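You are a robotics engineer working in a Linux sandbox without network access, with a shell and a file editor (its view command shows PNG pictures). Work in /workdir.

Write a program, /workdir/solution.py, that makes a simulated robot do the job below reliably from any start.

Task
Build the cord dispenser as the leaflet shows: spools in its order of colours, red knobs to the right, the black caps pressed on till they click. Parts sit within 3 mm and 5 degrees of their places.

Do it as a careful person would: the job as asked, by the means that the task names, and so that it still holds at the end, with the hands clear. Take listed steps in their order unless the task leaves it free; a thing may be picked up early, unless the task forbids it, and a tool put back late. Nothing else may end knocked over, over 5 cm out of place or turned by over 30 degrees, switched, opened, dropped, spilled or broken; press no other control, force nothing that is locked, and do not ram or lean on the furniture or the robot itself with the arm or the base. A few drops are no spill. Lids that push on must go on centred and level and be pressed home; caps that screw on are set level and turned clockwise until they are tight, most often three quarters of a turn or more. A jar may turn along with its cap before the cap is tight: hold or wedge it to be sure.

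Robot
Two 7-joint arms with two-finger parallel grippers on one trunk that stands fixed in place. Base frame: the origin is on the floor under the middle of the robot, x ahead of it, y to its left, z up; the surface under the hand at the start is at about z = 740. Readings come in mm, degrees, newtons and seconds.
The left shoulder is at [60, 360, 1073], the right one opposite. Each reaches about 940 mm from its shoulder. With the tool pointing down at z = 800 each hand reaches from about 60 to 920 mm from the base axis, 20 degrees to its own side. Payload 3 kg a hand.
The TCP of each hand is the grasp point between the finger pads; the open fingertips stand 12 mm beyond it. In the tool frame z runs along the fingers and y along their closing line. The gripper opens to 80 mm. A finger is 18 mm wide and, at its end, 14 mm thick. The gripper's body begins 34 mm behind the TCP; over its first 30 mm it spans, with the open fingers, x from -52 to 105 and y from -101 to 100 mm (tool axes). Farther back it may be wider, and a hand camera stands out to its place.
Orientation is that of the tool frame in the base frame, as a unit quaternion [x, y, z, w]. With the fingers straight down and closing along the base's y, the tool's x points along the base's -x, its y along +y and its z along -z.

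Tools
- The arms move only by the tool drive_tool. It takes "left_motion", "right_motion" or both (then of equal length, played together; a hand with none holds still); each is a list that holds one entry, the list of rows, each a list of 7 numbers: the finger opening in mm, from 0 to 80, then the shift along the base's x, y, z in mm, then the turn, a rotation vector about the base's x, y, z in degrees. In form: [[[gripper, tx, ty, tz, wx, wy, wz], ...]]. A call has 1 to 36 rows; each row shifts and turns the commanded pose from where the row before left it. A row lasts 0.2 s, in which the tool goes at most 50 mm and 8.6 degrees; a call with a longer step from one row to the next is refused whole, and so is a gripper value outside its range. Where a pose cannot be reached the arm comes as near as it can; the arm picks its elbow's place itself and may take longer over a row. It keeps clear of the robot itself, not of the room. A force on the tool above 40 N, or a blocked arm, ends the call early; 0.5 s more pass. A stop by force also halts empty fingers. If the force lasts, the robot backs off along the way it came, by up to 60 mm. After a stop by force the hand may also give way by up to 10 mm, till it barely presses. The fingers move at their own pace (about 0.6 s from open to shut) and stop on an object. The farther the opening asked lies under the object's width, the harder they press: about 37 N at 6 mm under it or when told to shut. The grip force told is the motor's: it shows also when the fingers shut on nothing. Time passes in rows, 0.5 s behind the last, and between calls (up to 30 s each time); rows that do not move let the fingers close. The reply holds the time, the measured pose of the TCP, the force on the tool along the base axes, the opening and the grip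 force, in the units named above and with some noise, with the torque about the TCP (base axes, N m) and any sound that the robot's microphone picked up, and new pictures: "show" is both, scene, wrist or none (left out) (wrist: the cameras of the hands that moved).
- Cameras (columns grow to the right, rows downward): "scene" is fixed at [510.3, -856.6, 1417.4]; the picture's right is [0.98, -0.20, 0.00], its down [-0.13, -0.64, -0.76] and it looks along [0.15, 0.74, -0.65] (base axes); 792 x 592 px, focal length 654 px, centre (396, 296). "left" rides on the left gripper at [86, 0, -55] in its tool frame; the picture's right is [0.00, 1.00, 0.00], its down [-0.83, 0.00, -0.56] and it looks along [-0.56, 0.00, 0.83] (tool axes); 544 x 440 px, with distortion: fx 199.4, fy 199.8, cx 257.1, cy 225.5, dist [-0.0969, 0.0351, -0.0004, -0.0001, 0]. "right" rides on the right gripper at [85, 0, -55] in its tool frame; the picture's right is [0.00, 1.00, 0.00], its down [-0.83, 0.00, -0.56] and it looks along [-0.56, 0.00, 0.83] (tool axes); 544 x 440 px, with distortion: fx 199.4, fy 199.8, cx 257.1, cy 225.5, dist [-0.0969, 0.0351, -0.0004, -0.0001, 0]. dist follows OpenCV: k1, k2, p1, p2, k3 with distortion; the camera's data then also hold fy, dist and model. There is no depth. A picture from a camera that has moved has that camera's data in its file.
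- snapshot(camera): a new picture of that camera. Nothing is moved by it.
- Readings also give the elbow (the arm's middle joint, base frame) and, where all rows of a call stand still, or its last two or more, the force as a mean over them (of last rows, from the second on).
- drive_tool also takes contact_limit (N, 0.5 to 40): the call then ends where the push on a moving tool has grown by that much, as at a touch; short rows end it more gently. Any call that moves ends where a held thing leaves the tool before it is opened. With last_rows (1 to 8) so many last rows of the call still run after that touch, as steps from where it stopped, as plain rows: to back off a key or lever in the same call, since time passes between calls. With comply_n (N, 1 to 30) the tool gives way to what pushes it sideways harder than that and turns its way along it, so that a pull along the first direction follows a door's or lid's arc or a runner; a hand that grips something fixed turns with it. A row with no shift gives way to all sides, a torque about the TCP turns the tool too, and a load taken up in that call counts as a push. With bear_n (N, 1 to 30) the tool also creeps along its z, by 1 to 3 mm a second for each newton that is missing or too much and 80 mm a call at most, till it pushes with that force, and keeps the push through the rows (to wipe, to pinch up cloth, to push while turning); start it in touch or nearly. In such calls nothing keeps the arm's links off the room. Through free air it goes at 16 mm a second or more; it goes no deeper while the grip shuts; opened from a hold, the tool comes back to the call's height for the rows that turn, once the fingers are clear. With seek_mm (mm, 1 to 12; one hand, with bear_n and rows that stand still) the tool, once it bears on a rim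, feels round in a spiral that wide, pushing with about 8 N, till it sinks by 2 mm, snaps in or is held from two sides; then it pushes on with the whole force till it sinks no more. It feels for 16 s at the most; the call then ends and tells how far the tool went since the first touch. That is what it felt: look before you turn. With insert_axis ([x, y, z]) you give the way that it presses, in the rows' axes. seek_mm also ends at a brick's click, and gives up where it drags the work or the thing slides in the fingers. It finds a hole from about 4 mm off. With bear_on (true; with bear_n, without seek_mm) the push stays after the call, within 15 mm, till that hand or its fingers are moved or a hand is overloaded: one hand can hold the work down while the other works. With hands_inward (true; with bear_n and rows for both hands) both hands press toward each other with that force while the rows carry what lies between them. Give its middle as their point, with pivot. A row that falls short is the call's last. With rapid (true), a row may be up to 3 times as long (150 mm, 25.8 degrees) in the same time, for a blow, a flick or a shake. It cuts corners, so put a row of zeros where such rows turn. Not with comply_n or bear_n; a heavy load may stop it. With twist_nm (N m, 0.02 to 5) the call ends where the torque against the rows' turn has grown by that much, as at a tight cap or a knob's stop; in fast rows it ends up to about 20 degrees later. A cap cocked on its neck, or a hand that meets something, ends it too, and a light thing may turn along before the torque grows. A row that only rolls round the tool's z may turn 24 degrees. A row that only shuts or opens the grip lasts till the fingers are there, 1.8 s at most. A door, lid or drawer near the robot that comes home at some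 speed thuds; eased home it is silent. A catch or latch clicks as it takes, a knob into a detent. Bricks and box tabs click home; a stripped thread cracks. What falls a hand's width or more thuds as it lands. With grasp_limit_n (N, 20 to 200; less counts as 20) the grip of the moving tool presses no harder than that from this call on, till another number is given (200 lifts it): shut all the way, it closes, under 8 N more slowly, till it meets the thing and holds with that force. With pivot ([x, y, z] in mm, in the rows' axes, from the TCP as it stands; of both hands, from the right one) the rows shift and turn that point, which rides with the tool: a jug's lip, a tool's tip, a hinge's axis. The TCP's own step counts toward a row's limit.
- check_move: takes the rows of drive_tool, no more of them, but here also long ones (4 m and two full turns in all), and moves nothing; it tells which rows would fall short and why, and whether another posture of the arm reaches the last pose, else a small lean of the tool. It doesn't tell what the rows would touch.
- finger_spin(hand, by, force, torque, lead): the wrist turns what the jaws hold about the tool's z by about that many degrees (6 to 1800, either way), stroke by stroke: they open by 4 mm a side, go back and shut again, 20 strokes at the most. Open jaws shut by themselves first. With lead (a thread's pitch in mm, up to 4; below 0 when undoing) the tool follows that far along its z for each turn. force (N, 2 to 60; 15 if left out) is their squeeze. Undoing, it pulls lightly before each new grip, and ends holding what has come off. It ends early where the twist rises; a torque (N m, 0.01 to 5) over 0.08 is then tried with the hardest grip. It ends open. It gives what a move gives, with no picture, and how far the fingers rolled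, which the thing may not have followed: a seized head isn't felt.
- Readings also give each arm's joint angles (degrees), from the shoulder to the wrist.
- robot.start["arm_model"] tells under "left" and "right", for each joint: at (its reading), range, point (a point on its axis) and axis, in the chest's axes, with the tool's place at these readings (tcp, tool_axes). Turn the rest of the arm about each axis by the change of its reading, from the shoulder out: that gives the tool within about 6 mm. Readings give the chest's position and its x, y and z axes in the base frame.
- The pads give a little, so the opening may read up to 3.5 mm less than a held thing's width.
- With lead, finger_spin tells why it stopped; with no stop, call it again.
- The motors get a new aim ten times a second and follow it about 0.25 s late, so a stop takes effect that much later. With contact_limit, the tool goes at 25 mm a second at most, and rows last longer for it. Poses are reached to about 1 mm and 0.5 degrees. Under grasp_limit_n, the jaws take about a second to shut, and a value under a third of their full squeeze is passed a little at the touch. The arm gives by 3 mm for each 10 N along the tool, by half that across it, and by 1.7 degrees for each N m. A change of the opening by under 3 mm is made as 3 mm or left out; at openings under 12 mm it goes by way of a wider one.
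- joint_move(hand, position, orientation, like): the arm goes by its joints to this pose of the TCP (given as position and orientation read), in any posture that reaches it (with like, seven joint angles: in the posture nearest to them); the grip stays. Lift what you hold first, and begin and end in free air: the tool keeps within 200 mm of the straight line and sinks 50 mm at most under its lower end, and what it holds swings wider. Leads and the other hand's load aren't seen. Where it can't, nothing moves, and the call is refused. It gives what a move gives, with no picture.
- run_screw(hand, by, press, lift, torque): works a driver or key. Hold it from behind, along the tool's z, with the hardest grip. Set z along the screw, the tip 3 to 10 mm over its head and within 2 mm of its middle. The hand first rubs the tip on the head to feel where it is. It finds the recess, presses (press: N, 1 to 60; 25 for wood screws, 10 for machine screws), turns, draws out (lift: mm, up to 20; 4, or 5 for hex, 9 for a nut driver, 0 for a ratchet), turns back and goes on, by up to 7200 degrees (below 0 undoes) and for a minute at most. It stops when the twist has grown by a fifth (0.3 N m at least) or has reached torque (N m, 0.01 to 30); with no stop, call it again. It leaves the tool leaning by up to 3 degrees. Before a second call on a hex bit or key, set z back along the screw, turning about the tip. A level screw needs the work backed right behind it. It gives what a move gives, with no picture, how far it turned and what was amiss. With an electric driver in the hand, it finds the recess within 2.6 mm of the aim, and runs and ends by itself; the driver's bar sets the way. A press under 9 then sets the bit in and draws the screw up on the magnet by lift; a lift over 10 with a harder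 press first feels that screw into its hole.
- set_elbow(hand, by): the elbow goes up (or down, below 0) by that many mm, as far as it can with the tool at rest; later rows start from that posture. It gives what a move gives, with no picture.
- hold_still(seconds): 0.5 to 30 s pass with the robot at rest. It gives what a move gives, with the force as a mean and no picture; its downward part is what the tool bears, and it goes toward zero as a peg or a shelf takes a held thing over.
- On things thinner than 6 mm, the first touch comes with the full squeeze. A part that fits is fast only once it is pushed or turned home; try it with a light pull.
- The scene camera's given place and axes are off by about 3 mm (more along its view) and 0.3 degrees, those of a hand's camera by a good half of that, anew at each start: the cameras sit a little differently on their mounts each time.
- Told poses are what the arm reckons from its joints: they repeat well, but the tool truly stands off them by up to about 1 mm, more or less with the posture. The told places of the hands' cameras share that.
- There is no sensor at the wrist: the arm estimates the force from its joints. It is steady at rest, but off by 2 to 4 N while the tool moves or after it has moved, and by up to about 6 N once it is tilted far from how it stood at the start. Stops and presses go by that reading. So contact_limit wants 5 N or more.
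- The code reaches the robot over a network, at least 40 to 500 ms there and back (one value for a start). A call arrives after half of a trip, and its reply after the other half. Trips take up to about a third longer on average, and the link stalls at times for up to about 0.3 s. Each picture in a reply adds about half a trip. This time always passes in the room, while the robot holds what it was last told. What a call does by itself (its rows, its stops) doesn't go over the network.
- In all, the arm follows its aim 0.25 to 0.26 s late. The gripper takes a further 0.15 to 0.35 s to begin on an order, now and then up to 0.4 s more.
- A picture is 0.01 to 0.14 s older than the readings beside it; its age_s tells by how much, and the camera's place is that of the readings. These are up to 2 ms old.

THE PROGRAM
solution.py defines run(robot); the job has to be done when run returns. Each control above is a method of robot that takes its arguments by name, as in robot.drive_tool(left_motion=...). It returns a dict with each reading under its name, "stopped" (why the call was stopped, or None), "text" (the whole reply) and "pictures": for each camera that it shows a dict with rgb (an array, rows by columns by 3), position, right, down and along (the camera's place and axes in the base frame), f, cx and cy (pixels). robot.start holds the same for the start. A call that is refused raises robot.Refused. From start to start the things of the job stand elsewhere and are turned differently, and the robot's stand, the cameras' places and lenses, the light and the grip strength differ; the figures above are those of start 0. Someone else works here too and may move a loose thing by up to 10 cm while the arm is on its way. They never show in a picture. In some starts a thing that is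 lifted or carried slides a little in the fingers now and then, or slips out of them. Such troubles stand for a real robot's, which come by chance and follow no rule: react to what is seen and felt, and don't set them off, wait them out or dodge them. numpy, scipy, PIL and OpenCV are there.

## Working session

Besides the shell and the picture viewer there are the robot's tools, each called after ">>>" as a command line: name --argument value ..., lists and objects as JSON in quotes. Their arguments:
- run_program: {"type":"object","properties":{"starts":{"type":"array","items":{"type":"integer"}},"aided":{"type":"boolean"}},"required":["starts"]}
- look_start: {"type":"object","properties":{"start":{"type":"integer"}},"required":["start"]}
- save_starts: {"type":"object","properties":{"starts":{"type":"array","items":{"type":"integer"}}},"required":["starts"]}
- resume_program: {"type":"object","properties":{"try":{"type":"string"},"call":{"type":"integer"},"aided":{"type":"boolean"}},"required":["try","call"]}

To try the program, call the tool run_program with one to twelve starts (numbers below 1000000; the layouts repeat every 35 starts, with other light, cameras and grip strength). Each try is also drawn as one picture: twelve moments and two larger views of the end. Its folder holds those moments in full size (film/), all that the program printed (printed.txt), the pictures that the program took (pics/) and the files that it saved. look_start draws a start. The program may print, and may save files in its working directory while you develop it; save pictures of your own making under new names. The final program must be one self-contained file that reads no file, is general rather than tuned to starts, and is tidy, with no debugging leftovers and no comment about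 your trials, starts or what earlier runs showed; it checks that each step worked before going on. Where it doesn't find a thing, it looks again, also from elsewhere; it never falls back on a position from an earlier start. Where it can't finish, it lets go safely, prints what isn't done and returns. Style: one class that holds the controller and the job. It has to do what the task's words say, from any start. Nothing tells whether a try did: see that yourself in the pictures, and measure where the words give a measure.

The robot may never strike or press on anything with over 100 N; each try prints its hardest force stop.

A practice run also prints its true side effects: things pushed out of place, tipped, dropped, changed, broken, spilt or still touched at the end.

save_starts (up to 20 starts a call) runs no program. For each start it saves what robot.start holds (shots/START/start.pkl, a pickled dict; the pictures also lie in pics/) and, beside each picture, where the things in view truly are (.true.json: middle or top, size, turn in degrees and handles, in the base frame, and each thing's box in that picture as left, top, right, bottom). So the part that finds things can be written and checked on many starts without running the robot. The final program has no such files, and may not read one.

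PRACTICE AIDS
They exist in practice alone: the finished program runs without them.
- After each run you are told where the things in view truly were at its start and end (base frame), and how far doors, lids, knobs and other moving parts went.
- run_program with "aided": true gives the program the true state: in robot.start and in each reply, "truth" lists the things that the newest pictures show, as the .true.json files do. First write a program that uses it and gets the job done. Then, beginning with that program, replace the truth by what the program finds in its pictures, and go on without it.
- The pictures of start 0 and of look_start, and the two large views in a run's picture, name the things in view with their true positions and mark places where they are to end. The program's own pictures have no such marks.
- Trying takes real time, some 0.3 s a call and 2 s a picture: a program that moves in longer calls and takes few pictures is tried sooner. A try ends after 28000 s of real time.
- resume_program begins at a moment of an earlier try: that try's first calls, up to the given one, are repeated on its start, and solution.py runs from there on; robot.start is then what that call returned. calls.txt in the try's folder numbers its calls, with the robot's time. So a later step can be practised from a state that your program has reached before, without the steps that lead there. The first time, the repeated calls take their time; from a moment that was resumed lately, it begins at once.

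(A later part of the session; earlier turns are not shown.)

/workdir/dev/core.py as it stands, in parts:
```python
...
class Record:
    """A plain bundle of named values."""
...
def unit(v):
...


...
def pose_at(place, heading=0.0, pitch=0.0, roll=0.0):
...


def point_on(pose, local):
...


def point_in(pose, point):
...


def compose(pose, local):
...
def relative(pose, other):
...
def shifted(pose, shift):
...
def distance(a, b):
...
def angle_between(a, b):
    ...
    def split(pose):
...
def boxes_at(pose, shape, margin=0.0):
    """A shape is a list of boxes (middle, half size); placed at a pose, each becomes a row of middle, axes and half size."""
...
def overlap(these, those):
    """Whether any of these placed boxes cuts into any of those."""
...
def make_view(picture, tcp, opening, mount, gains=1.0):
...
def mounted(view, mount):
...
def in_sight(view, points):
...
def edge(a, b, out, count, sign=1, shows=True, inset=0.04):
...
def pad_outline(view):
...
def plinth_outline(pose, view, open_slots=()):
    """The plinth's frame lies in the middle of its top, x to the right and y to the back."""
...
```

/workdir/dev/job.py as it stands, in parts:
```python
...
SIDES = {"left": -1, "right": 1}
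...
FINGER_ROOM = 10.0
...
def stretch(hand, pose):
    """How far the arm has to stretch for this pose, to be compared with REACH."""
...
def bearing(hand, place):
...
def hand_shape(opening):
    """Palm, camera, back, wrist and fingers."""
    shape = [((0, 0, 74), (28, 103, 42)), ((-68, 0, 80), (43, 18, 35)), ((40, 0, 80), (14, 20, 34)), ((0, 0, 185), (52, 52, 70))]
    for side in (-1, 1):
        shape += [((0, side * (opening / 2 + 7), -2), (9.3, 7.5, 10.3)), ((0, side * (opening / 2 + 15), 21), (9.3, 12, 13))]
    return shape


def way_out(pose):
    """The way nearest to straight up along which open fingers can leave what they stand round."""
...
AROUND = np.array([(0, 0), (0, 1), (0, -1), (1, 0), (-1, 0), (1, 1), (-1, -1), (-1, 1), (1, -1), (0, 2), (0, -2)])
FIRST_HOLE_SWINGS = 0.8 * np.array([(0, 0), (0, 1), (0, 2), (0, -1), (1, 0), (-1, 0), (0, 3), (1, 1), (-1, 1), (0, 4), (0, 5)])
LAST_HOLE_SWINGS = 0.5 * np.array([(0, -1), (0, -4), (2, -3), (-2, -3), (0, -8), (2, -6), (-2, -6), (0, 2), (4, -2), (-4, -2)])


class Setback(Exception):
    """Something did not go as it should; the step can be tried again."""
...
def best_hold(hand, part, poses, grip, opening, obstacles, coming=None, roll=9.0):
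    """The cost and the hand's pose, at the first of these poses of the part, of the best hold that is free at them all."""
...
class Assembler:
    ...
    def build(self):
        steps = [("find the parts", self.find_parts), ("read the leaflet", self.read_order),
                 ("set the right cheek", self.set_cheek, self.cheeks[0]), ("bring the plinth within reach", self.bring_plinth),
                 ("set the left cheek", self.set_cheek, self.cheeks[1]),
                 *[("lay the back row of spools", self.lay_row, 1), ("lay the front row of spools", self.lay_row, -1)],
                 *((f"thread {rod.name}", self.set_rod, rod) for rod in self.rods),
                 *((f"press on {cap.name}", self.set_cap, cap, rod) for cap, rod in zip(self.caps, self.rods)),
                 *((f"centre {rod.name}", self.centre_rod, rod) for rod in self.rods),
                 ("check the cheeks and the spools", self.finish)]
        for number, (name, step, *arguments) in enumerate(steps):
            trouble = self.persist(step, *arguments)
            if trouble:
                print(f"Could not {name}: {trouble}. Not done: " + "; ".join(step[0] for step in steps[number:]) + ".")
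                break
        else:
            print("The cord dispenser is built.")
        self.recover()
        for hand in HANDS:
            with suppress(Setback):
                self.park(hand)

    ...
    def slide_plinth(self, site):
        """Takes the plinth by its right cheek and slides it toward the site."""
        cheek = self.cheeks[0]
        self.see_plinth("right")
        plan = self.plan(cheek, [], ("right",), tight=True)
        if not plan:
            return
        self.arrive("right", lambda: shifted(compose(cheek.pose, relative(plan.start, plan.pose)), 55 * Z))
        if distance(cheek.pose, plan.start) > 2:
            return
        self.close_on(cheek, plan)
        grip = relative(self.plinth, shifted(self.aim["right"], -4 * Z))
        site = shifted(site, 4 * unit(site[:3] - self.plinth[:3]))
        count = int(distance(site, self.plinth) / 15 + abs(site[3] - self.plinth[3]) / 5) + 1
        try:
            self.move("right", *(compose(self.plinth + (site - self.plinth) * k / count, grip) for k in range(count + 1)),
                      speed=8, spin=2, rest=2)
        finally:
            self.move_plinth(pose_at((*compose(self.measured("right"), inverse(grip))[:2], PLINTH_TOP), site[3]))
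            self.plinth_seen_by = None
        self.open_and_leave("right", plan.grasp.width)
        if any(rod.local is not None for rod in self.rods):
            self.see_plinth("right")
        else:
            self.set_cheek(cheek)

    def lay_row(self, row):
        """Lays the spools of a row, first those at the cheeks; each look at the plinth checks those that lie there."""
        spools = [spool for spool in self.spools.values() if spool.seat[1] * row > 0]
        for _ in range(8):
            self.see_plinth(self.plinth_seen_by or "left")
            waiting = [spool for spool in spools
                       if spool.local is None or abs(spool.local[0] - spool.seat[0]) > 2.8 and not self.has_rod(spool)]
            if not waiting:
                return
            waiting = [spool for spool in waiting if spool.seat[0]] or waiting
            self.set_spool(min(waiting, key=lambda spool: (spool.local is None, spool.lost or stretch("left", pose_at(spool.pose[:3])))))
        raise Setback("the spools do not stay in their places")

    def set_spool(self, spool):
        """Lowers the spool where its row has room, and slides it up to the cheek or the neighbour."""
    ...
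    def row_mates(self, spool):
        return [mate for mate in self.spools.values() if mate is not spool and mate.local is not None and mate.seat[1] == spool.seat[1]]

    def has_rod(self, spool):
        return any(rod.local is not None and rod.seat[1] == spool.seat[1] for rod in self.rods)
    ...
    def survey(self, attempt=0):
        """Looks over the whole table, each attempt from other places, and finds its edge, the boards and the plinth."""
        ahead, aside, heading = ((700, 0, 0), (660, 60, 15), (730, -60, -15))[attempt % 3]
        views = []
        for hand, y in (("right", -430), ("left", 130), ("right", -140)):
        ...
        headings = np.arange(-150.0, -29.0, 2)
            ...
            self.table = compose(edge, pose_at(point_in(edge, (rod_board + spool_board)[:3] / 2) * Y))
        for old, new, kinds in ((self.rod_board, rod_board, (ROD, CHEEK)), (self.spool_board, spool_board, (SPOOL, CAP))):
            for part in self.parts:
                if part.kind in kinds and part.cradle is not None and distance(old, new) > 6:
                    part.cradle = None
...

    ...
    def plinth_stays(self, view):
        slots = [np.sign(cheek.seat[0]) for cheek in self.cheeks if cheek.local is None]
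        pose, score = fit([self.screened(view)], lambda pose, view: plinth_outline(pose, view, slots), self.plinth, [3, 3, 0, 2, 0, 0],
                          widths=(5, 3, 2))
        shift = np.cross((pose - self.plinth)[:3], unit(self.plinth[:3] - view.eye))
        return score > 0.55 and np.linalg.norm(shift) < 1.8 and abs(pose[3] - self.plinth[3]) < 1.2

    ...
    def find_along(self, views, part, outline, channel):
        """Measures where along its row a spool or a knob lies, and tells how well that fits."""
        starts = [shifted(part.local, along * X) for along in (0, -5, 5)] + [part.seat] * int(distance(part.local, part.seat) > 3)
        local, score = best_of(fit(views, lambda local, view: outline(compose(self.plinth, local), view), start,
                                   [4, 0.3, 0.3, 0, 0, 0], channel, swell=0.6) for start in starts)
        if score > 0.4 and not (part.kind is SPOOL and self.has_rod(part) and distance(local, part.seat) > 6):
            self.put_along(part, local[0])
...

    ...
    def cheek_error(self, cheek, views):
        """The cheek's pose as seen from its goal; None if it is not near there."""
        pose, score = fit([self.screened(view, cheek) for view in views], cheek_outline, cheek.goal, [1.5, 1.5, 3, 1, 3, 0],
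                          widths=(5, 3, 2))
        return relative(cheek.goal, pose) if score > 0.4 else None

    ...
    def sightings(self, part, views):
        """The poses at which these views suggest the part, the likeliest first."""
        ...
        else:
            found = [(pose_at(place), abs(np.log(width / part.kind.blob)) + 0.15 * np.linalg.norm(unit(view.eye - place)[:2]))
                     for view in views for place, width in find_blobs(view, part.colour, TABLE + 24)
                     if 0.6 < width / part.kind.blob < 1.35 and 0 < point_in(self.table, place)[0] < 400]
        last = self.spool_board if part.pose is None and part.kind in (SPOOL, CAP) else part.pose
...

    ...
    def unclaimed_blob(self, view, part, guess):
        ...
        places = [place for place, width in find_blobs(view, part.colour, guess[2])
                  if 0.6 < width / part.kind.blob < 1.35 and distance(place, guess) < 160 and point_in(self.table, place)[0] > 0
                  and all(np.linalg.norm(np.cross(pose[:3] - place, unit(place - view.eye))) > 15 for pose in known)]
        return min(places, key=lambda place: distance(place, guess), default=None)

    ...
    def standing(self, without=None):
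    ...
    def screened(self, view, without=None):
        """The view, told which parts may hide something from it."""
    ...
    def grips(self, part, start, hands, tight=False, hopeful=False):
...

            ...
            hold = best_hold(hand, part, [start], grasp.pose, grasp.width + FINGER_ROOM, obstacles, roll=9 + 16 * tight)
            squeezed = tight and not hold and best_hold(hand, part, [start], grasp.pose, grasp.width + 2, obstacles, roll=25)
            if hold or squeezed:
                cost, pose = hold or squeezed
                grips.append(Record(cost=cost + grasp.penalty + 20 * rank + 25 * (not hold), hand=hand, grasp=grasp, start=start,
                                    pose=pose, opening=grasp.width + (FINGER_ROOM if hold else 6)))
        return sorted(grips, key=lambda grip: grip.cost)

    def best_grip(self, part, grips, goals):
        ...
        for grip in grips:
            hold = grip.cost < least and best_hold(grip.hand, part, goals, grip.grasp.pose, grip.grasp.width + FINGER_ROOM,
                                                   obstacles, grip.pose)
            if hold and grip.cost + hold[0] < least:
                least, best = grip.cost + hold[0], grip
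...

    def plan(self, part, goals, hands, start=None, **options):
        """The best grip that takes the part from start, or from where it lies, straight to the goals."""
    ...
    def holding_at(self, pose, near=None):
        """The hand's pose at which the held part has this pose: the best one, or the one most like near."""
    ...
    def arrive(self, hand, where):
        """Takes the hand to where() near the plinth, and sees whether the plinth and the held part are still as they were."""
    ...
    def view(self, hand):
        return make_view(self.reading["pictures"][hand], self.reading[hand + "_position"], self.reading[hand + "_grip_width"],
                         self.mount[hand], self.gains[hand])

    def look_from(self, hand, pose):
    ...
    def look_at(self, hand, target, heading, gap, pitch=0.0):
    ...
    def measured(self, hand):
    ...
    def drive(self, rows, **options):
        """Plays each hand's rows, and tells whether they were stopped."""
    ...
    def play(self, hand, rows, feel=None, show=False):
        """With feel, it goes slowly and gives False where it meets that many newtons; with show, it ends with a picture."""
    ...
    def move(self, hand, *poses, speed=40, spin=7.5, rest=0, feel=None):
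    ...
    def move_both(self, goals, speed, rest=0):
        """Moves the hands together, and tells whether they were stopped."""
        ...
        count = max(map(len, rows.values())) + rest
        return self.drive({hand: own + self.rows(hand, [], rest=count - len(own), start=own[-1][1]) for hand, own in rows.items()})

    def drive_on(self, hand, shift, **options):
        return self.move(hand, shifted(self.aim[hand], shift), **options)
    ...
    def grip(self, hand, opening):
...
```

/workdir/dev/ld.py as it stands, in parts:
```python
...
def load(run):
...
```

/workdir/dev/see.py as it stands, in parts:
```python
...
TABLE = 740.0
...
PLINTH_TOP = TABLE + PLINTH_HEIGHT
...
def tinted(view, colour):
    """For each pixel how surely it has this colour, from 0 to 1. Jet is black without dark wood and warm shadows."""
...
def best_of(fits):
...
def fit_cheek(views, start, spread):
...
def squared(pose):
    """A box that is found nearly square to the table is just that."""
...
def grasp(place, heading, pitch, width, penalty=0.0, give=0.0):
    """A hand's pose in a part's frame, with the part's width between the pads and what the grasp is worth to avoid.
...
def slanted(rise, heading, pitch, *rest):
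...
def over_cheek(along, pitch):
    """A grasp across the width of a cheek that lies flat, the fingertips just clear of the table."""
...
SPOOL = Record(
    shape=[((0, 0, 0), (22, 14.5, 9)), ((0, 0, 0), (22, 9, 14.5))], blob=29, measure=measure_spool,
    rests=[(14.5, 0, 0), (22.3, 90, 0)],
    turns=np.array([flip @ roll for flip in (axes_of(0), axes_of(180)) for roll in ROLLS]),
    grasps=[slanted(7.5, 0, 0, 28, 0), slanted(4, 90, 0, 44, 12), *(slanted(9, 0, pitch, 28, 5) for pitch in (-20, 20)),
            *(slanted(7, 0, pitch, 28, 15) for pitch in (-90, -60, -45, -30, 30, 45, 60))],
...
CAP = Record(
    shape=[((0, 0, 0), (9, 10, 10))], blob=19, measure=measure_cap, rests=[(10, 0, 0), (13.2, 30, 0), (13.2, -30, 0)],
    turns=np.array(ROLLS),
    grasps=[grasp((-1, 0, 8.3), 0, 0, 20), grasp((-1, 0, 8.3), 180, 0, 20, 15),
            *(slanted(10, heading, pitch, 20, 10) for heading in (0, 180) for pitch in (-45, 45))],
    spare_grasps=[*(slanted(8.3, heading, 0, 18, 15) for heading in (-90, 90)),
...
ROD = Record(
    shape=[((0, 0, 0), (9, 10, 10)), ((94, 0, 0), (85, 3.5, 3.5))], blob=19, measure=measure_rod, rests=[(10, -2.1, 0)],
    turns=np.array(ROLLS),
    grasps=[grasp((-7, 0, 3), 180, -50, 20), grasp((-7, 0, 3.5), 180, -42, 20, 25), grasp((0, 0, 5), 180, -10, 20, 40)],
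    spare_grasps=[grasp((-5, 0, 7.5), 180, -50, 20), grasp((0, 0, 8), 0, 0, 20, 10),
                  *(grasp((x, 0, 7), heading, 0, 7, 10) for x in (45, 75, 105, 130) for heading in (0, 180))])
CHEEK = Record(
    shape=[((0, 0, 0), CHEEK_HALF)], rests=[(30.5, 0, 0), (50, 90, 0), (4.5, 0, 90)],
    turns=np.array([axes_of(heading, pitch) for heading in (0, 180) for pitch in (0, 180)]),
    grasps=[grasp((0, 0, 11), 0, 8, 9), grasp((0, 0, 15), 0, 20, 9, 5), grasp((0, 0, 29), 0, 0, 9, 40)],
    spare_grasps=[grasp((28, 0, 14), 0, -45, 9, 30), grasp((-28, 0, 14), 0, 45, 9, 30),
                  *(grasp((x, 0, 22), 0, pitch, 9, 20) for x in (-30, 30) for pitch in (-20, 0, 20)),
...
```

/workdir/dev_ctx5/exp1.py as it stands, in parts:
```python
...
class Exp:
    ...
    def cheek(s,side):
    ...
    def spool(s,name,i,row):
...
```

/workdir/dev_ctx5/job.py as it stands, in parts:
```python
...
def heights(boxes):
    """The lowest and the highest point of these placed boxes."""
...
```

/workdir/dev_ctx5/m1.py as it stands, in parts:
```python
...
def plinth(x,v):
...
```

```bash
cd /workdir/w; cp -r ../dev dev_bak_053; cat > tidy1.py <<'EOF'
def apply(name, edits):
    p=f'/workdir/dev/{name}.py'; L=open(p).read().split('\n')
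    for key in sorted(edits, key=lambda k: k if isinstance(k,int) else k[0], reverse=True):
        a,b=(key,key) if isinstance(key,int) else key
        L[a-1:b]=edits[key].strip('\n').split('\n')
    open(p,'w').write('\n'.join(L))
apply('core',{
103:'''    """A shape is a list of boxes (middle, half size). Placed at a pose, each becomes middle, axes and half size."""''',
165:'''
    matrix = np.array([[fx, 0, cx], [0, fy, cy], [0, 0, 1]])
    flat = cv2.undistortPointsIter(np.reshape(uv, (-1, 1, 2)).astype(float), matrix,''',
190:'''
        boxes += [((0, side * (opening / 2 + 8.6), -2), (11, 7.4, 11)),
                  ((0, side * (opening / 2 + 16), 22), (13, 12, 14))]''',
(266,267):'''
    The edges are sought in the light, or in a channel that runs from about 0 to 1. They may all lie some swell
    pixels outside or inside the outline. Gives the numbers and, for the worst view, the share of the outline that
    found an edge.''',
342:'''    """A cheek's frame lies in its middle, x along it and y through it. What lies more than sunk lower is left out."""''',
(351,352):'''
        hole = (side * ROW_Y, np.copysign(CHEEK_HALF[1], eye[1]), 0.5)
        parts.append(arc(hole, X, Z, 4.0, np.arange(12) * np.pi / 6, None, 0, abs(unit(eye)[1]) > 0.4))''',
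359:'''    """The outline of a cylinder along the x of pose, perhaps between flanges that stand so far above it."""''',
})
apply('see',{
28:'''    """The workplace from above: how the channel changes along x and y, no edge counting for more than a clear one.''',
40:'''
            seen = cv2.erode(in_sight(view, points).astype(np.uint8), np.ones((5, 5), np.uint8))
            weight = seen[..., None] * back[..., 2:] ** 4''',
48:'''    """The tops of the slabs of this size that stand out most in the channel; levels are those of top and foot."""''',
150:'''
    angles = np.radians(headings)
    along = np.stack([np.cos(angles), np.sin(angles), np.full(len(angles), -0.015)], 1)[:, None]''',
169:'''    """The colours of the back row and the front row, left to right, in the leaflet's view from above; and its y."""''',
189:'''
                rows = np.array(list(spots))[orders[miss.argmin()]].reshape(2, 3).tolist()
                best = miss.min(), (rows, -np.mean(six, 0)[0])''',
212:'''
    pull = sum(matrix @ spot for matrix, spot in zip(across, spots))
    return np.linalg.solve(sum(across) + 0.002 * np.eye(3), pull + 0.002 * place)''',
(221,222):'''
    return best_of(fit(views, outline, pose_at(centre, *turn), spread, lambda view: tinted(view, part.colour),
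                       swell=0.7) for turn in turns)''',
246:'''
    points = point_on(pose, [(x, radius * np.cos(angle), radius * np.sin(angle))
                             for x, angle in product(np.linspace(-half, half, 9), angles)])''',
311:'''
        rise = ROW_Y * np.sin(np.radians(pitch))
        ends = [view.eye + ray * ((levels + side * rise - view.eye[2]) / min(ray[2], -0.02))[:, None]''',
319:'''
            lowest = heights(boxes_at(pose, CHEEK.shape))[0]
            if abs(unit(point_in(pose, view.eye))[1]) > 0.2 and -6 < lowest - TABLE < 50:''',
324:'''    """The share of a cheek's outline with a clear edge within so many pixels, times that of its face of one hue."""''',
356:'''    """Measures cheeks, other than the known ones, at the likeliest of these poses, right within so many pixels."""''',
361:'''
    fits = (fit_cheek(views, pose, [6] * 6) for pose in poses)
    return [(squared(pose), score - 0.05) for pose, score in fits if new(pose)]''',
385:'''
    shown = stands_out * seen
    return shown[:9].sum() / max(seen[:9].sum(), 5) - shown[9:].sum() / max(seen[9:].sum(), 3)''',
437:'''
    pose = relative(pose_at((0, 0, 0), 0, 0, 90), pose_at((along, 0, rise), 0, pitch))
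    return Record(pose=pose, width=61, penalty=5 * (not along), give=0)''',
459:'''
                  *(slanted(9, heading, pitch, 26, 45, 8)
                    for heading in range(0, 360, 15) if heading % 90 for pitch in (0, -20))])''',
472:'''
                  *(over_cheek(x, pitch) for x, pitch in ((0, 0), (0, -20), (0, 20), (32, 0), (-32, 0), (-32, 20),
                                                          (32, -36), (32, -48)))])''',
})
EOF
sed -n '159,167p;305,306p;331p;655,660p;678,679p;710,711p;758,760p;836,837p;881,882p;889,890p;907,908p;997p;1108,1113p;1148,1149p' ../dev/job.py >/dev/null
cat >> tidy1.py <<'EOF'
apply('job',{
57:'''
    shape = [((0, 0, 74), (28, 103, 42)), ((-68, 0, 80), (43, 18, 35)), ((40, 0, 80), (14, 20, 34)),
             ((0, 0, 185), (52, 52, 70))]''',
59:'''
        shape += [((0, side * (opening / 2 + 7), -2), (9.3, 7.5, 10.3)),
                  ((0, side * (opening / 2 + 15), 21), (9.3, 12, 13))]''',
(88,89):'''
FIRST_HOLE_SWINGS = 0.8 * np.array(
    [(0, 0), (0, 1), (0, 2), (0, -1), (1, 0), (-1, 0), (0, 3), (1, 1), (-1, 1), (0, 4), (0, 5)])
LAST_HOLE_SWINGS = 0.5 * np.array(
    [(0, -1), (0, -4), (2, -3), (-2, -3), (0, -8), (2, -6), (-2, -6), (0, 2), (4, -2), (-4, -2)])''',
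(97,99):'''
    """What is known of a part.

    pose is where it is and goal where it belongs; local and seat are the same in the plinth's frame, local being None
    until it has been set there. A rough pose has only been seen from afar. cradle is where it lay at first.
    """
    return Record(name=name, kind=kind, colour=colour, pose=None, goal=None, local=None, seat=None, cradle=None,
                  lost=True, rough=True, untouched=True, bad_grasps=[], missed=False, clicked=False, last_push=5.5)''',
113:'''    """The best hold that is free at all these poses of the part: its cost, and the hand's pose at the first."""''',
(160,163):'''
        steps = [("find the parts", self.find_parts),
                 ("read the leaflet", self.read_order),
                 ("set the right cheek", self.set_cheek, self.cheeks[0]),
                 ("bring the plinth within reach", self.bring_plinth),
                 ("set the left cheek", self.set_cheek, self.cheeks[1]),
                 ("lay the back row of spools", self.lay_row, 1),
                 ("lay the front row of spools", self.lay_row, -1),''',
181:'''        """Tries a step until it works, clearing the hands after each failure. Gives the last trouble if it never does."""''',
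(283,286):'''
        count = int(distance(site, self.plinth) / 15 + abs(site[3] - self.plinth[3]) / 5) + 1
        way = [compose(pose, grip) for pose in np.linspace(self.plinth, site, count + 1)]
        try:
            self.move("right", *way, speed=8, spin=2, rest=2)''',
306:'''
            self.set_spool(min(waiting, key=lambda spool: (
                spool.local is None, spool.lost or stretch("left", pose_at(spool.pose[:3])))))''',
331:'''
                nearest = min(mates, key=lambda mate: distance(mate.local, spool.seat) - distance(mate.seat, spool.seat))
                nearest.local = None''',
340:'''
        return [mate for mate in self.spools.values()
                if mate is not spool and mate.local is not None and mate.seat[1] == spool.seat[1]]''',
373:'''        """Brings the held rod before its hole. Whether it has tipped is first seen against the plain table."""''',
399:'''        """Puts the left fingers against the left cheek, above the rod's hole, so that a push cannot shift the plinth."""''',
407:'''        """Leads the held rod from start to its seat. Where its tip meets a cheek, it swings about to find the hole."""''',
512:'''
            outside = shifted(cap.seat, -40 * X)
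            self.arrive("left", lambda: shifted(self.holding_at(compose(self.plinth, outside)), 35 * Z))''',
524:'''        """The pose at which the flat side of the hand's shut fingers stands so far outside this place on the plinth."""''',
538:'''        """Brings each hand so much nearer to the other, keeping to their line. Tells whether they were stopped."""''',
(542,545):'''
        shifts = {hand: 0.8 * (drift + (common - drift @ axis) * axis) - step * SIDES[hand] * axis
                  for hand, drift in drifts.items()}
        try:
            return self.move_both({hand: shifted(self.aim[hand], shifts[hand]) for hand in HANDS}, speed=15, rest=2)''',
575:'''        """Presses cap and knob together, a little harder each time, until the cap clicks. One that droops is lifted."""''',
611:'''
        for old, new, kinds in ((self.rod_board, rod_board, (ROD, CHEEK)),
                                (self.spool_board, spool_board, (SPOOL, CAP))):''',
641:'''        """Measures the plinth and its spools with this hand's camera. The first time, it measures the camera too."""''',
(655,660):'''
            headings = [self.plinth[3] + 90 + SIDES[hand] * turn for turn in ((90, 45, 0) if first else (65, 0))]
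            views = [self.screened(self.look_at(hand, self.plinth[:3], heading, 200 + 12 * attempt))
                     for heading in headings]
            for offsets, turns in (((0,), (0,)), ((0, -11, 11), (0, -5, 5)), ((0, -11, 11, -22, 22), (0, -5, 5))):
                numbers, score = best_of(fitted(*start) for start in product(offsets, offsets, turns))''',
651:'''#BLANK
        def fitted(x, y, turn):
            start = np.r_[self.plinth[:2] + (x, y), PLINTH_TOP, self.plinth[3] + turn, self.mount[hand]]
            numbers, score = fit(views, model, start, spread)
            return numbers, score * (abs(numbers[2] - PLINTH_TOP) < 4)
#BLANK''',
(678,679):'''
        pose, score = fit([self.screened(view)], lambda pose, view: plinth_outline(pose, view, slots), self.plinth,
                          [3, 3, 0, 2, 0, 0], widths=(5, 3, 2))''',
697:'''
        starts = [shifted(part.local, along * X) for along in (0, -5, 5)]
        if distance(part.local, part.seat) > 3:
            starts.append(part.seat)''',
(710,711):'''
        pose, score = fit([self.screened(view, cheek) for view in views], cheek_outline, cheek.goal,
                          [1.5, 1.5, 3, 1, 3, 0], widths=(5, 3, 2))''',
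745:'''        """The poses of known parts that might be taken for this one: those of its colour; for a cap, spools too."""''',
758:'''
            found = [(pose_at(place),
                      abs(np.log(width / part.kind.blob)) + 0.15 * np.linalg.norm(unit(view.eye - place)[:2]))''',
785:'''
            if attempt:
                guesses = self.sightings(part, self.survey(attempt - 1))[:3]
            else:
                guesses = [] if part.pose is None else [part.pose]''',
807:'''
            view = self.look_at(hand, guess[:3], bearing(hand, guess) + turn * SIDES[hand], gap + back)
            return self.screened(view, part)''',
836:'''
                  if 0.6 < width / part.kind.blob < 1.35 and distance(place, guess) < 160
                  and point_in(self.table, place)[0] > 0''',
859:'''
        held = self.load and self.load.part
        return [part for part in self.parts if not (part.lost or part is without or part is held)]''',
878:'''
            squeezed = tight and not hold and best_hold(hand, part, [start], grasp.pose, grasp.width + 2, obstacles,
                                                        roll=25)''',
(881,882):'''
                grips.append(Record(cost=cost + grasp.penalty + 20 * rank + 25 * (not hold), hand=hand, grasp=grasp,
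                                    start=start, pose=pose, opening=grasp.width + (FINGER_ROOM if hold else 6)))''',
(889,890):'''
            hold = grip.cost < least and best_hold(grip.hand, part, goals, grip.grasp.pose,
                                                   grip.grasp.width + FINGER_ROOM, obstacles, grip.pose)''',
897:'''
        grips = self.grips(part, part.pose if start is None else start, hands, **options)
        grips = [grip for grip in grips if not grip.grasp.give]''',
(907,908):'''
        empty = [cradle for cradle in cradles if all(distance(cradle, mate.pose) > 35 for mate in self.standing())]
        yield from sorted(empty, key=lambda cradle: distance(cradle, part.pose))''',
923:'''
        hands = sorted(HANDS, key=lambda hand: stretch(hand, pose_at(part.pose[:3])))
        grips = self.grips(part, part.pose, hands, tight)''',
933:'''        """Picks the part up so that it can go to these poses on the plinth, first moving it or others if need be."""''',
971:'''
            if mate.kind in (SPOOL, CAP) and (mate.local is None or mate.kind is SPOOL and not self.has_rod(mate)):''',
986:'''
        heading = np.degrees(np.arctan2(along[1], along[0]))
        obstacles = self.obstacles(lambda mate: mate is cheek, table=False)''',
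991:'''
            room = boxes_at(end, [((0, 0, 0), CHEEK_HALF + (5, 0, 22))])
            if point_in(self.table, end[:3])[0] > 45 and not overlap(room, obstacles):''',
997:'''
        ways = product(islice(useful, 30), reversed(HANDS), (0, -22, 22, -35, 35), range(0, 360, 45))
        for (_, shift, end), hand, pitch, turn in ways:''',
1003:'''
                rows = self.rows(hand, [], rest=3) + self.rows(hand, [shifted(self.aim[hand], shift)], 6)
                self.drive({hand: rows}, bear_n=14)''',
1022:'''
        blocked = distance(self.measured(hand), plan.pose) > 3.5
        if blocked or not -3.5 - plan.grasp.give < self.grip(hand, 0) - width < 2.5:''',
1065:'''        """Takes the hand to where() near the plinth, and sees whether the plinth and the held part are as they were."""''',
1091:'''
        clear = shifted(self.aim[hand], 42 * way_out(self.aim[hand]))
        self.play(hand, self.rows(hand, [], rest=5) + self.rows(hand, [clear], 10))''',
(1108,1109):'''
        fits = (fit([view], lambda mount, view: pad_outline(mounted(view, mount)), [0.8 * a, b, 0.6 * a, 0, 0, 0],
                    [4, 4, 4, 0.1, 0.1, 0.2], widths=(5, 3, 2, 2)) for a, b in product((-3, 0, 3), repeat=2))
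        self.mount[hand] = best_of(fits)[0]''',
(1112,1113):'''
        return make_view(self.reading["pictures"][hand], self.reading[hand + "_position"],
                         self.reading[hand + "_grip_width"], self.mount[hand], self.gains[hand])''',
(1147,1149):'''
        motions = {hand + "_motion": [[list(map(float, row)) for row, _ in own]] for hand, own in rows.items()}
        try:
            self.reading = self.robot.drive_tool(**motions, **options)''',
1152:'''
        sounds = [line for line in self.reading["text"].splitlines() if line.startswith("heard")]
        self.clicks += any("snap" in sound or "click" in sound for sound in sounds)''',
1165:'''        """With feel, it goes slowly and gives False where it meets so many newtons; with show, it takes a picture."""''',
1181:'''
        return self.drive({hand: own + self.rows(hand, [], rest=count - len(own), start=own[-1][1])
                           for hand, own in rows.items()})''',
1191:'''        """Brings the hand from near this pose to within leeway of it, unless it is blocked or its joints stick."""''',
1216:'''        """Whether the hand keeps well clear of everything at these poses, and so does its load, even if that sinks."""''',
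1228:'''        """Goes up as far as needed, across and down to this pose. Unless they work together, the other hand makes way."""''',
1244:'''
        speed, spin = (28, 6) if loaded else (40, 7.5)
        rows += self.rows(hand, [path[-1]], speed, spin, 2 * descends, rows[-1][1] if rows else None)''',
1247:'''
        reached = self.measured(hand)
        if (show or rest > 1) and (distance(reached, pose) > 2 or angle_between(reached, pose) > 1.5):''',
1248:'''
            self.aim[hand] = reached''',
})
s=open('/workdir/dev/job.py').read().replace('#BLANK',''); open('/workdir/dev/job.py','w').write(s)
EOF
python3 tidy1.py; cd ..; diff -U1 w/dev_bak_053/job.py dev/job.py | grep -v '^[-+].*"""' | sed -n 1,175p | cut -c1-135; for f in core see job; do awk -v f=$f 'length($0)>120{print f":"NR": "$0}' dev/$f.py; done
```

```text
--- w/dev_bak_053/job.py	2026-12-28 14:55:47.444579157 +0000
+++ dev/job.py	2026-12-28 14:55:47.466835043 +0000
@@ -56,5 +56,7 @@
     """Palm, camera, back, wrist and fingers."""
-    shape = [((0, 0, 74), (28, 103, 42)), ((-68, 0, 80), (43, 18, 35)), ((40, 0, 80), (14, 20, 34)), ((0, 0, 185), (52, 52, 70))]
+    shape = [((0, 0, 74), (28, 103, 42)), ((-68, 0, 80), (43, 18, 35)), ((40, 0, 80), (14, 20, 34)),
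+             ((0, 0, 185), (52, 52, 70))]
     for side in (-1, 1):
-        shape += [((0, side * (opening / 2 + 7), -2), (9.3, 7.5, 10.3)), ((0, side * (opening / 2 + 15), 21), (9.3, 12, 13))]
+        shape += [((0, side * (opening / 2 + 7), -2), (9.3, 7.5, 10.3)),
+                  ((0, side * (opening / 2 + 15), 21), (9.3, 12, 13))]
     return shape
@@ -87,4 +89,6 @@
 AROUND = np.array([(0, 0), (0, 1), (0, -1), (1, 0), (-1, 0), (1, 1), (-1, -1), (-1, 1), (1, -1), (0, 2), (0, -2)])
-FIRST_HOLE_SWINGS = 0.8 * np.array([(0, 0), (0, 1), (0, 2), (0, -1), (1, 0), (-1, 0), (0, 3), (1, 1), (-1, 1), (0, 4), (0, 5)])
-LAST_HOLE_SWINGS = 0.5 * np.array([(0, -1), (0, -4), (2, -3), (-2, -3), (0, -8), (2, -6), (-2, -6), (0, 2), (4, -2), (-4, -2)])
+FIRST_HOLE_SWINGS = 0.8 * np.array(
+    [(0, 0), (0, 1), (0, 2), (0, -1), (1, 0), (-1, 0), (0, 3), (1, 1), (-1, 1), (0, 4), (0, 5)])
+LAST_HOLE_SWINGS = 0.5 * np.array(
+    [(0, -1), (0, -4), (2, -3), (-2, -3), (0, -8), (2, -6), (-2, -6), (0, 2), (4, -2), (-4, -2)])
 
@@ -96,5 +100,9 @@
 def new_part(name, kind, colour=None):
-    return Record(name=name, kind=kind, colour=colour, pose=None, lost=True, rough=True, seat=None, goal=None, local=None,
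-                  untouched=True, cradle=None, bad_grasps=[], missed=False, clicked=False, last_push=5.5)
+
+    pose is where it is and goal where it belongs; local and seat are the same in the plinth's frame, local being None
+    until it has been set there. A rough pose has only been seen from afar. cradle is where it lay at first.
+    return Record(name=name, kind=kind, colour=colour, pose=None, goal=None, local=None, seat=None, cradle=None,
+                  lost=True, rough=True, untouched=True, bad_grasps=[], missed=False, clicked=False, last_push=5.5)
 
@@ -112,3 +120,3 @@
 def best_hold(hand, part, poses, grip, opening, obstacles, coming=None, roll=9.0):
     def failures(hold):
@@ -159,6 +167,9 @@
     def build(self):
-        steps = [("find the parts", self.find_parts), ("read the leaflet", self.read_order),
-                 ("set the right cheek", self.set_cheek, self.cheeks[0]), ("bring the plinth within reach", self.bring_plinth),
+        steps = [("find the parts", self.find_parts),
+                 ("read the leaflet", self.read_order),
+                 ("set the right cheek", self.set_cheek, self.cheeks[0]),
+                 ("bring the plinth within reach", self.bring_plinth),
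                  ("set the left cheek", self.set_cheek, self.cheeks[1]),
-                 *[("lay the back row of spools", self.lay_row, 1), ("lay the front row of spools", self.lay_row, -1)],
+                 ("lay the back row of spools", self.lay_row, 1),
+                 ("lay the front row of spools", self.lay_row, -1),
                  *((f"thread {rod.name}", self.set_rod, rod) for rod in self.rods),
@@ -180,3 +191,3 @@
     def persist(self, step, *arguments):
         for _ in range(TRIES):
@@ -283,5 +294,5 @@
         count = int(distance(site, self.plinth) / 15 + abs(site[3] - self.plinth[3]) / 5) + 1
+        way = [compose(pose, grip) for pose in np.linspace(self.plinth, site, count + 1)]
         try:
-            self.move("right", *(compose(self.plinth + (site - self.plinth) * k / count, grip) for k in range(count + 1)),
-                      speed=8, spin=2, rest=2)
+            self.move("right", *way, speed=8, spin=2, rest=2)
         finally:
@@ -305,3 +316,4 @@
             waiting = [spool for spool in waiting if spool.seat[0]] or waiting
-            self.set_spool(min(waiting, key=lambda spool: (spool.local is None, spool.lost or stretch("left", pose_at(spool.pose[:3]))
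+            self.set_spool(min(waiting, key=lambda spool: (
+                spool.local is None, spool.lost or stretch("left", pose_at(spool.pose[:3])))))
         raise Setback("the spools do not stay in their places")
@@ -330,3 +342,4 @@
             if mates:
-                min(mates, key=lambda mate: abs(mate.local[0] - spool.seat[0]) - abs(mate.seat[0] - spool.seat[0])).local = None
+                nearest = min(mates, key=lambda mate: distance(mate.local, spool.seat) - distance(mate.seat, spool.seat))
+                nearest.local = None
             raise Setback("the spool does not go down into its place")
@@ -339,3 +352,4 @@
     def row_mates(self, spool):
-        return [mate for mate in self.spools.values() if mate is not spool and mate.local is not None and mate.seat[1] == spool.seat[1
+        return [mate for mate in self.spools.values()
+                if mate is not spool and mate.local is not None and mate.seat[1] == spool.seat[1]]
 
@@ -372,3 +386,3 @@
     def line_up(self, rod, outside):
         def ready(shift=0 * Z):
@@ -398,3 +412,3 @@
     def back_plinth(self, rod):
         place = (-CHEEK_FACE - 0.3, rod.seat[1], AXIS_HEIGHT + 18)
@@ -406,3 +420,3 @@
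     def thread(self, rod, start):
         def rod_at(x, pivot=SLOT_X, swing=(0, 0)):
@@ -511,3 +525,4 @@
             self.fetch(cap, ("left",), [shifted(cap.seat, -2 * X), shifted(cap.seat, -20 * X)])
-            self.arrive("left", lambda: shifted(self.holding_at(compose(self.plinth, shifted(cap.seat, -40 * X))), 35 * Z))
+            outside = shifted(cap.seat, -40 * X)
+            self.arrive("left", lambda: shifted(self.holding_at(compose(self.plinth, outside)), 35 * Z))
             self.put_finger("right", behind_knob)
@@ -523,3 +538,3 @@
     def finger_at(self, hand, place, gap=0.0):
         return compose(self.plinth, pose_at(np.add(place, ((9.2 + gap) * SIDES[hand], 0, 4))))
@@ -537,3 +552,3 @@
     def squeeze(self, cap, line, step):
         axis, clicks = axes_of(*self.plinth[3:])[:, 0], self.clicks
@@ -541,6 +556,6 @@
         common = sum(drifts.values()) @ axis / 2
+        shifts = {hand: 0.8 * (drift + (common - drift @ axis) * axis) - step * SIDES[hand] * axis
+                  for hand, drift in drifts.items()}
         try:
-            return self.move_both({
-                hand: shifted(self.aim[hand], 0.8 * (drift + (common - drift @ axis) * axis) - step * SIDES[hand] * axis)
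-                for hand, drift in drifts.items()}, speed=15, rest=2)
+            return self.move_both({hand: shifted(self.aim[hand], shifts[hand]) for hand in HANDS}, speed=15, rest=2)
         finally:
@@ -574,3 +589,3 @@
     def press_home(self, cap):
         axis, line = axes_of(*self.plinth[3:])[:, 0], {hand: self.measured(hand) for hand in HANDS}
@@ -610,3 +625,4 @@
             self.table = compose(edge, pose_at(point_in(edge, (rod_board + spool_board)[:3] / 2) * Y))
-        for old, new, kinds in ((self.rod_board, rod_board, (ROD, CHEEK)), (self.spool_board, spool_board, (SPOOL, CAP))):
+        for old, new, kinds in ((self.rod_board, rod_board, (ROD, CHEEK)),
+                                (self.spool_board, spool_board, (SPOOL, CAP))):
             for part in self.parts:
@@ -640,3 +656,3 @@
     def see_plinth(self, hand, again=False):
         if self.plinth_seen_by == hand and not again:
@@ -651,2 +667,7 @@
 
+        def fitted(x, y, turn):
+            start = np.r_[self.plinth[:2] + (x, y), PLINTH_TOP, self.plinth[3] + turn, self.mount[hand]]
+            numbers, score = fit(views, model, start, spread)
+            return numbers, score * (abs(numbers[2] - PLINTH_TOP) < 4)
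+
         for attempt in range(6):
@@ -654,8 +675,7 @@
                 self.survey(attempt)
-            views = [self.screened(self.look_at(hand, self.plinth[:3], self.plinth[3] + 90 + SIDES[hand] * turn, 200 + 12 * attempt))
-                     for turn in ((90, 45, 0) if first else (65, 0))]
+            headings = [self.plinth[3] + 90 + SIDES[hand] * turn for turn in ((90, 45, 0) if first else (65, 0))]
+            views = [self.screened(self.look_at(hand, self.plinth[:3], heading, 200 + 12 * attempt))
+                     for heading in headings]
             for offsets, turns in (((0,), (0,)), ((0, -11, 11), (0, -5, 5)), ((0, -11, 11, -22, 22), (0, -5, 5))):
-                fits = (fit(views, model, np.r_[self.plinth[:2] + (x, y), PLINTH_TOP, self.plinth[3] + turn, self.mount[hand]], spread
-                        for x, y, turn in product(offsets, offsets, turns))
-                numbers, score = best_of((numbers, score * (abs(numbers[2] - PLINTH_TOP) < 4)) for numbers, score in fits)
+                numbers, score = best_of(fitted(*start) for start in product(offsets, offsets, turns))
                 if score > 0.7:
@@ -677,4 +697,4 @@
         slots = [np.sign(cheek.seat[0]) for cheek in self.cheeks if cheek.local is None]
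-        pose, score = fit([self.screened(view)], lambda pose, view: plinth_outline(pose, view, slots), self.plinth, [3, 3, 0, 2, 0, 0]
-                          widths=(5, 3, 2))
+        pose, score = fit([self.screened(view)], lambda pose, view: plinth_outline(pose, view, slots), self.plinth,
+                          [3, 3, 0, 2, 0, 0], widths=(5, 3, 2))
         shift = np.cross((pose - self.plinth)[:3], unit(self.plinth[:3] - view.eye))
@@ -696,3 +716,5 @@
         """Measures where along its row a spool or a knob lies, and tells how well that fits."""
-        starts = [shifted(part.local, along * X) for along in (0, -5, 5)] + [part.seat] * int(distance(part.local, part.seat) > 3)
+        starts = [shifted(part.local, along * X) for along in (0, -5, 5)]
+        if distance(part.local, part.seat) > 3:
+            starts.append(part.seat)
         local, score = best_of(fit(views, lambda local, view: outline(compose(self.plinth, local), view), start,
@@ -709,4 +731,4 @@
         """The cheek's pose as seen from its goal; None if it is not near there."""
-        pose, score = fit([self.screened(view, cheek) for view in views], cheek_outline, cheek.goal, [1.5, 1.5, 3, 1, 3, 0],
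-                          widths=(5, 3, 2))
+        pose, score = fit([self.screened(view, cheek) for view in views], cheek_outline, cheek.goal,
+                          [1.5, 1.5, 3, 1, 3, 0], widths=(5, 3, 2))
         return relative(cheek.goal, pose) if score > 0.4 else None
@@ -744,3 +766,3 @@
     def lookalikes(self, part):
         return [mate.pose for mate in self.standing(part)
@@ -757,3 +779,4 @@
         else:
-            found = [(pose_at(place), abs(np.log(width / part.kind.blob)) + 0.15 * np.linalg.norm(unit(view.eye - place)[:2]))
+            found = [(pose_at(place),
+                      abs(np.log(width / part.kind.blob)) + 0.15 * np.linalg.norm(unit(view.eye - place)[:2]))
                      for view in views for place, width in find_blobs(view, part.colour, TABLE + 24)
@@ -784,3 +807,6 @@
                 part.colour = "black" if attempt == 2 else "jet"
-            guesses = self.sightings(part, self.survey(attempt - 1))[:3] if attempt else [part.pose] * (part.pose is not None)
+            if attempt:
+                guesses = self.sightings(part, self.survey(attempt - 1))[:3]
job:192:         """Tries a step until it works, clearing the hands after each failure. Gives the last trouble if it never does."""
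job:343:                 nearest = min(mates, key=lambda mate: distance(mate.local, spool.seat) - distance(mate.seat, spool.seat))
job:413:         """Puts the left fingers against the left cheek, above the rod's hole, so that a push cannot shift the plinth."""
job:1269:         """Goes up as far as needed, across and down to this pose. Unless they work together, the other hand makes way."""
```

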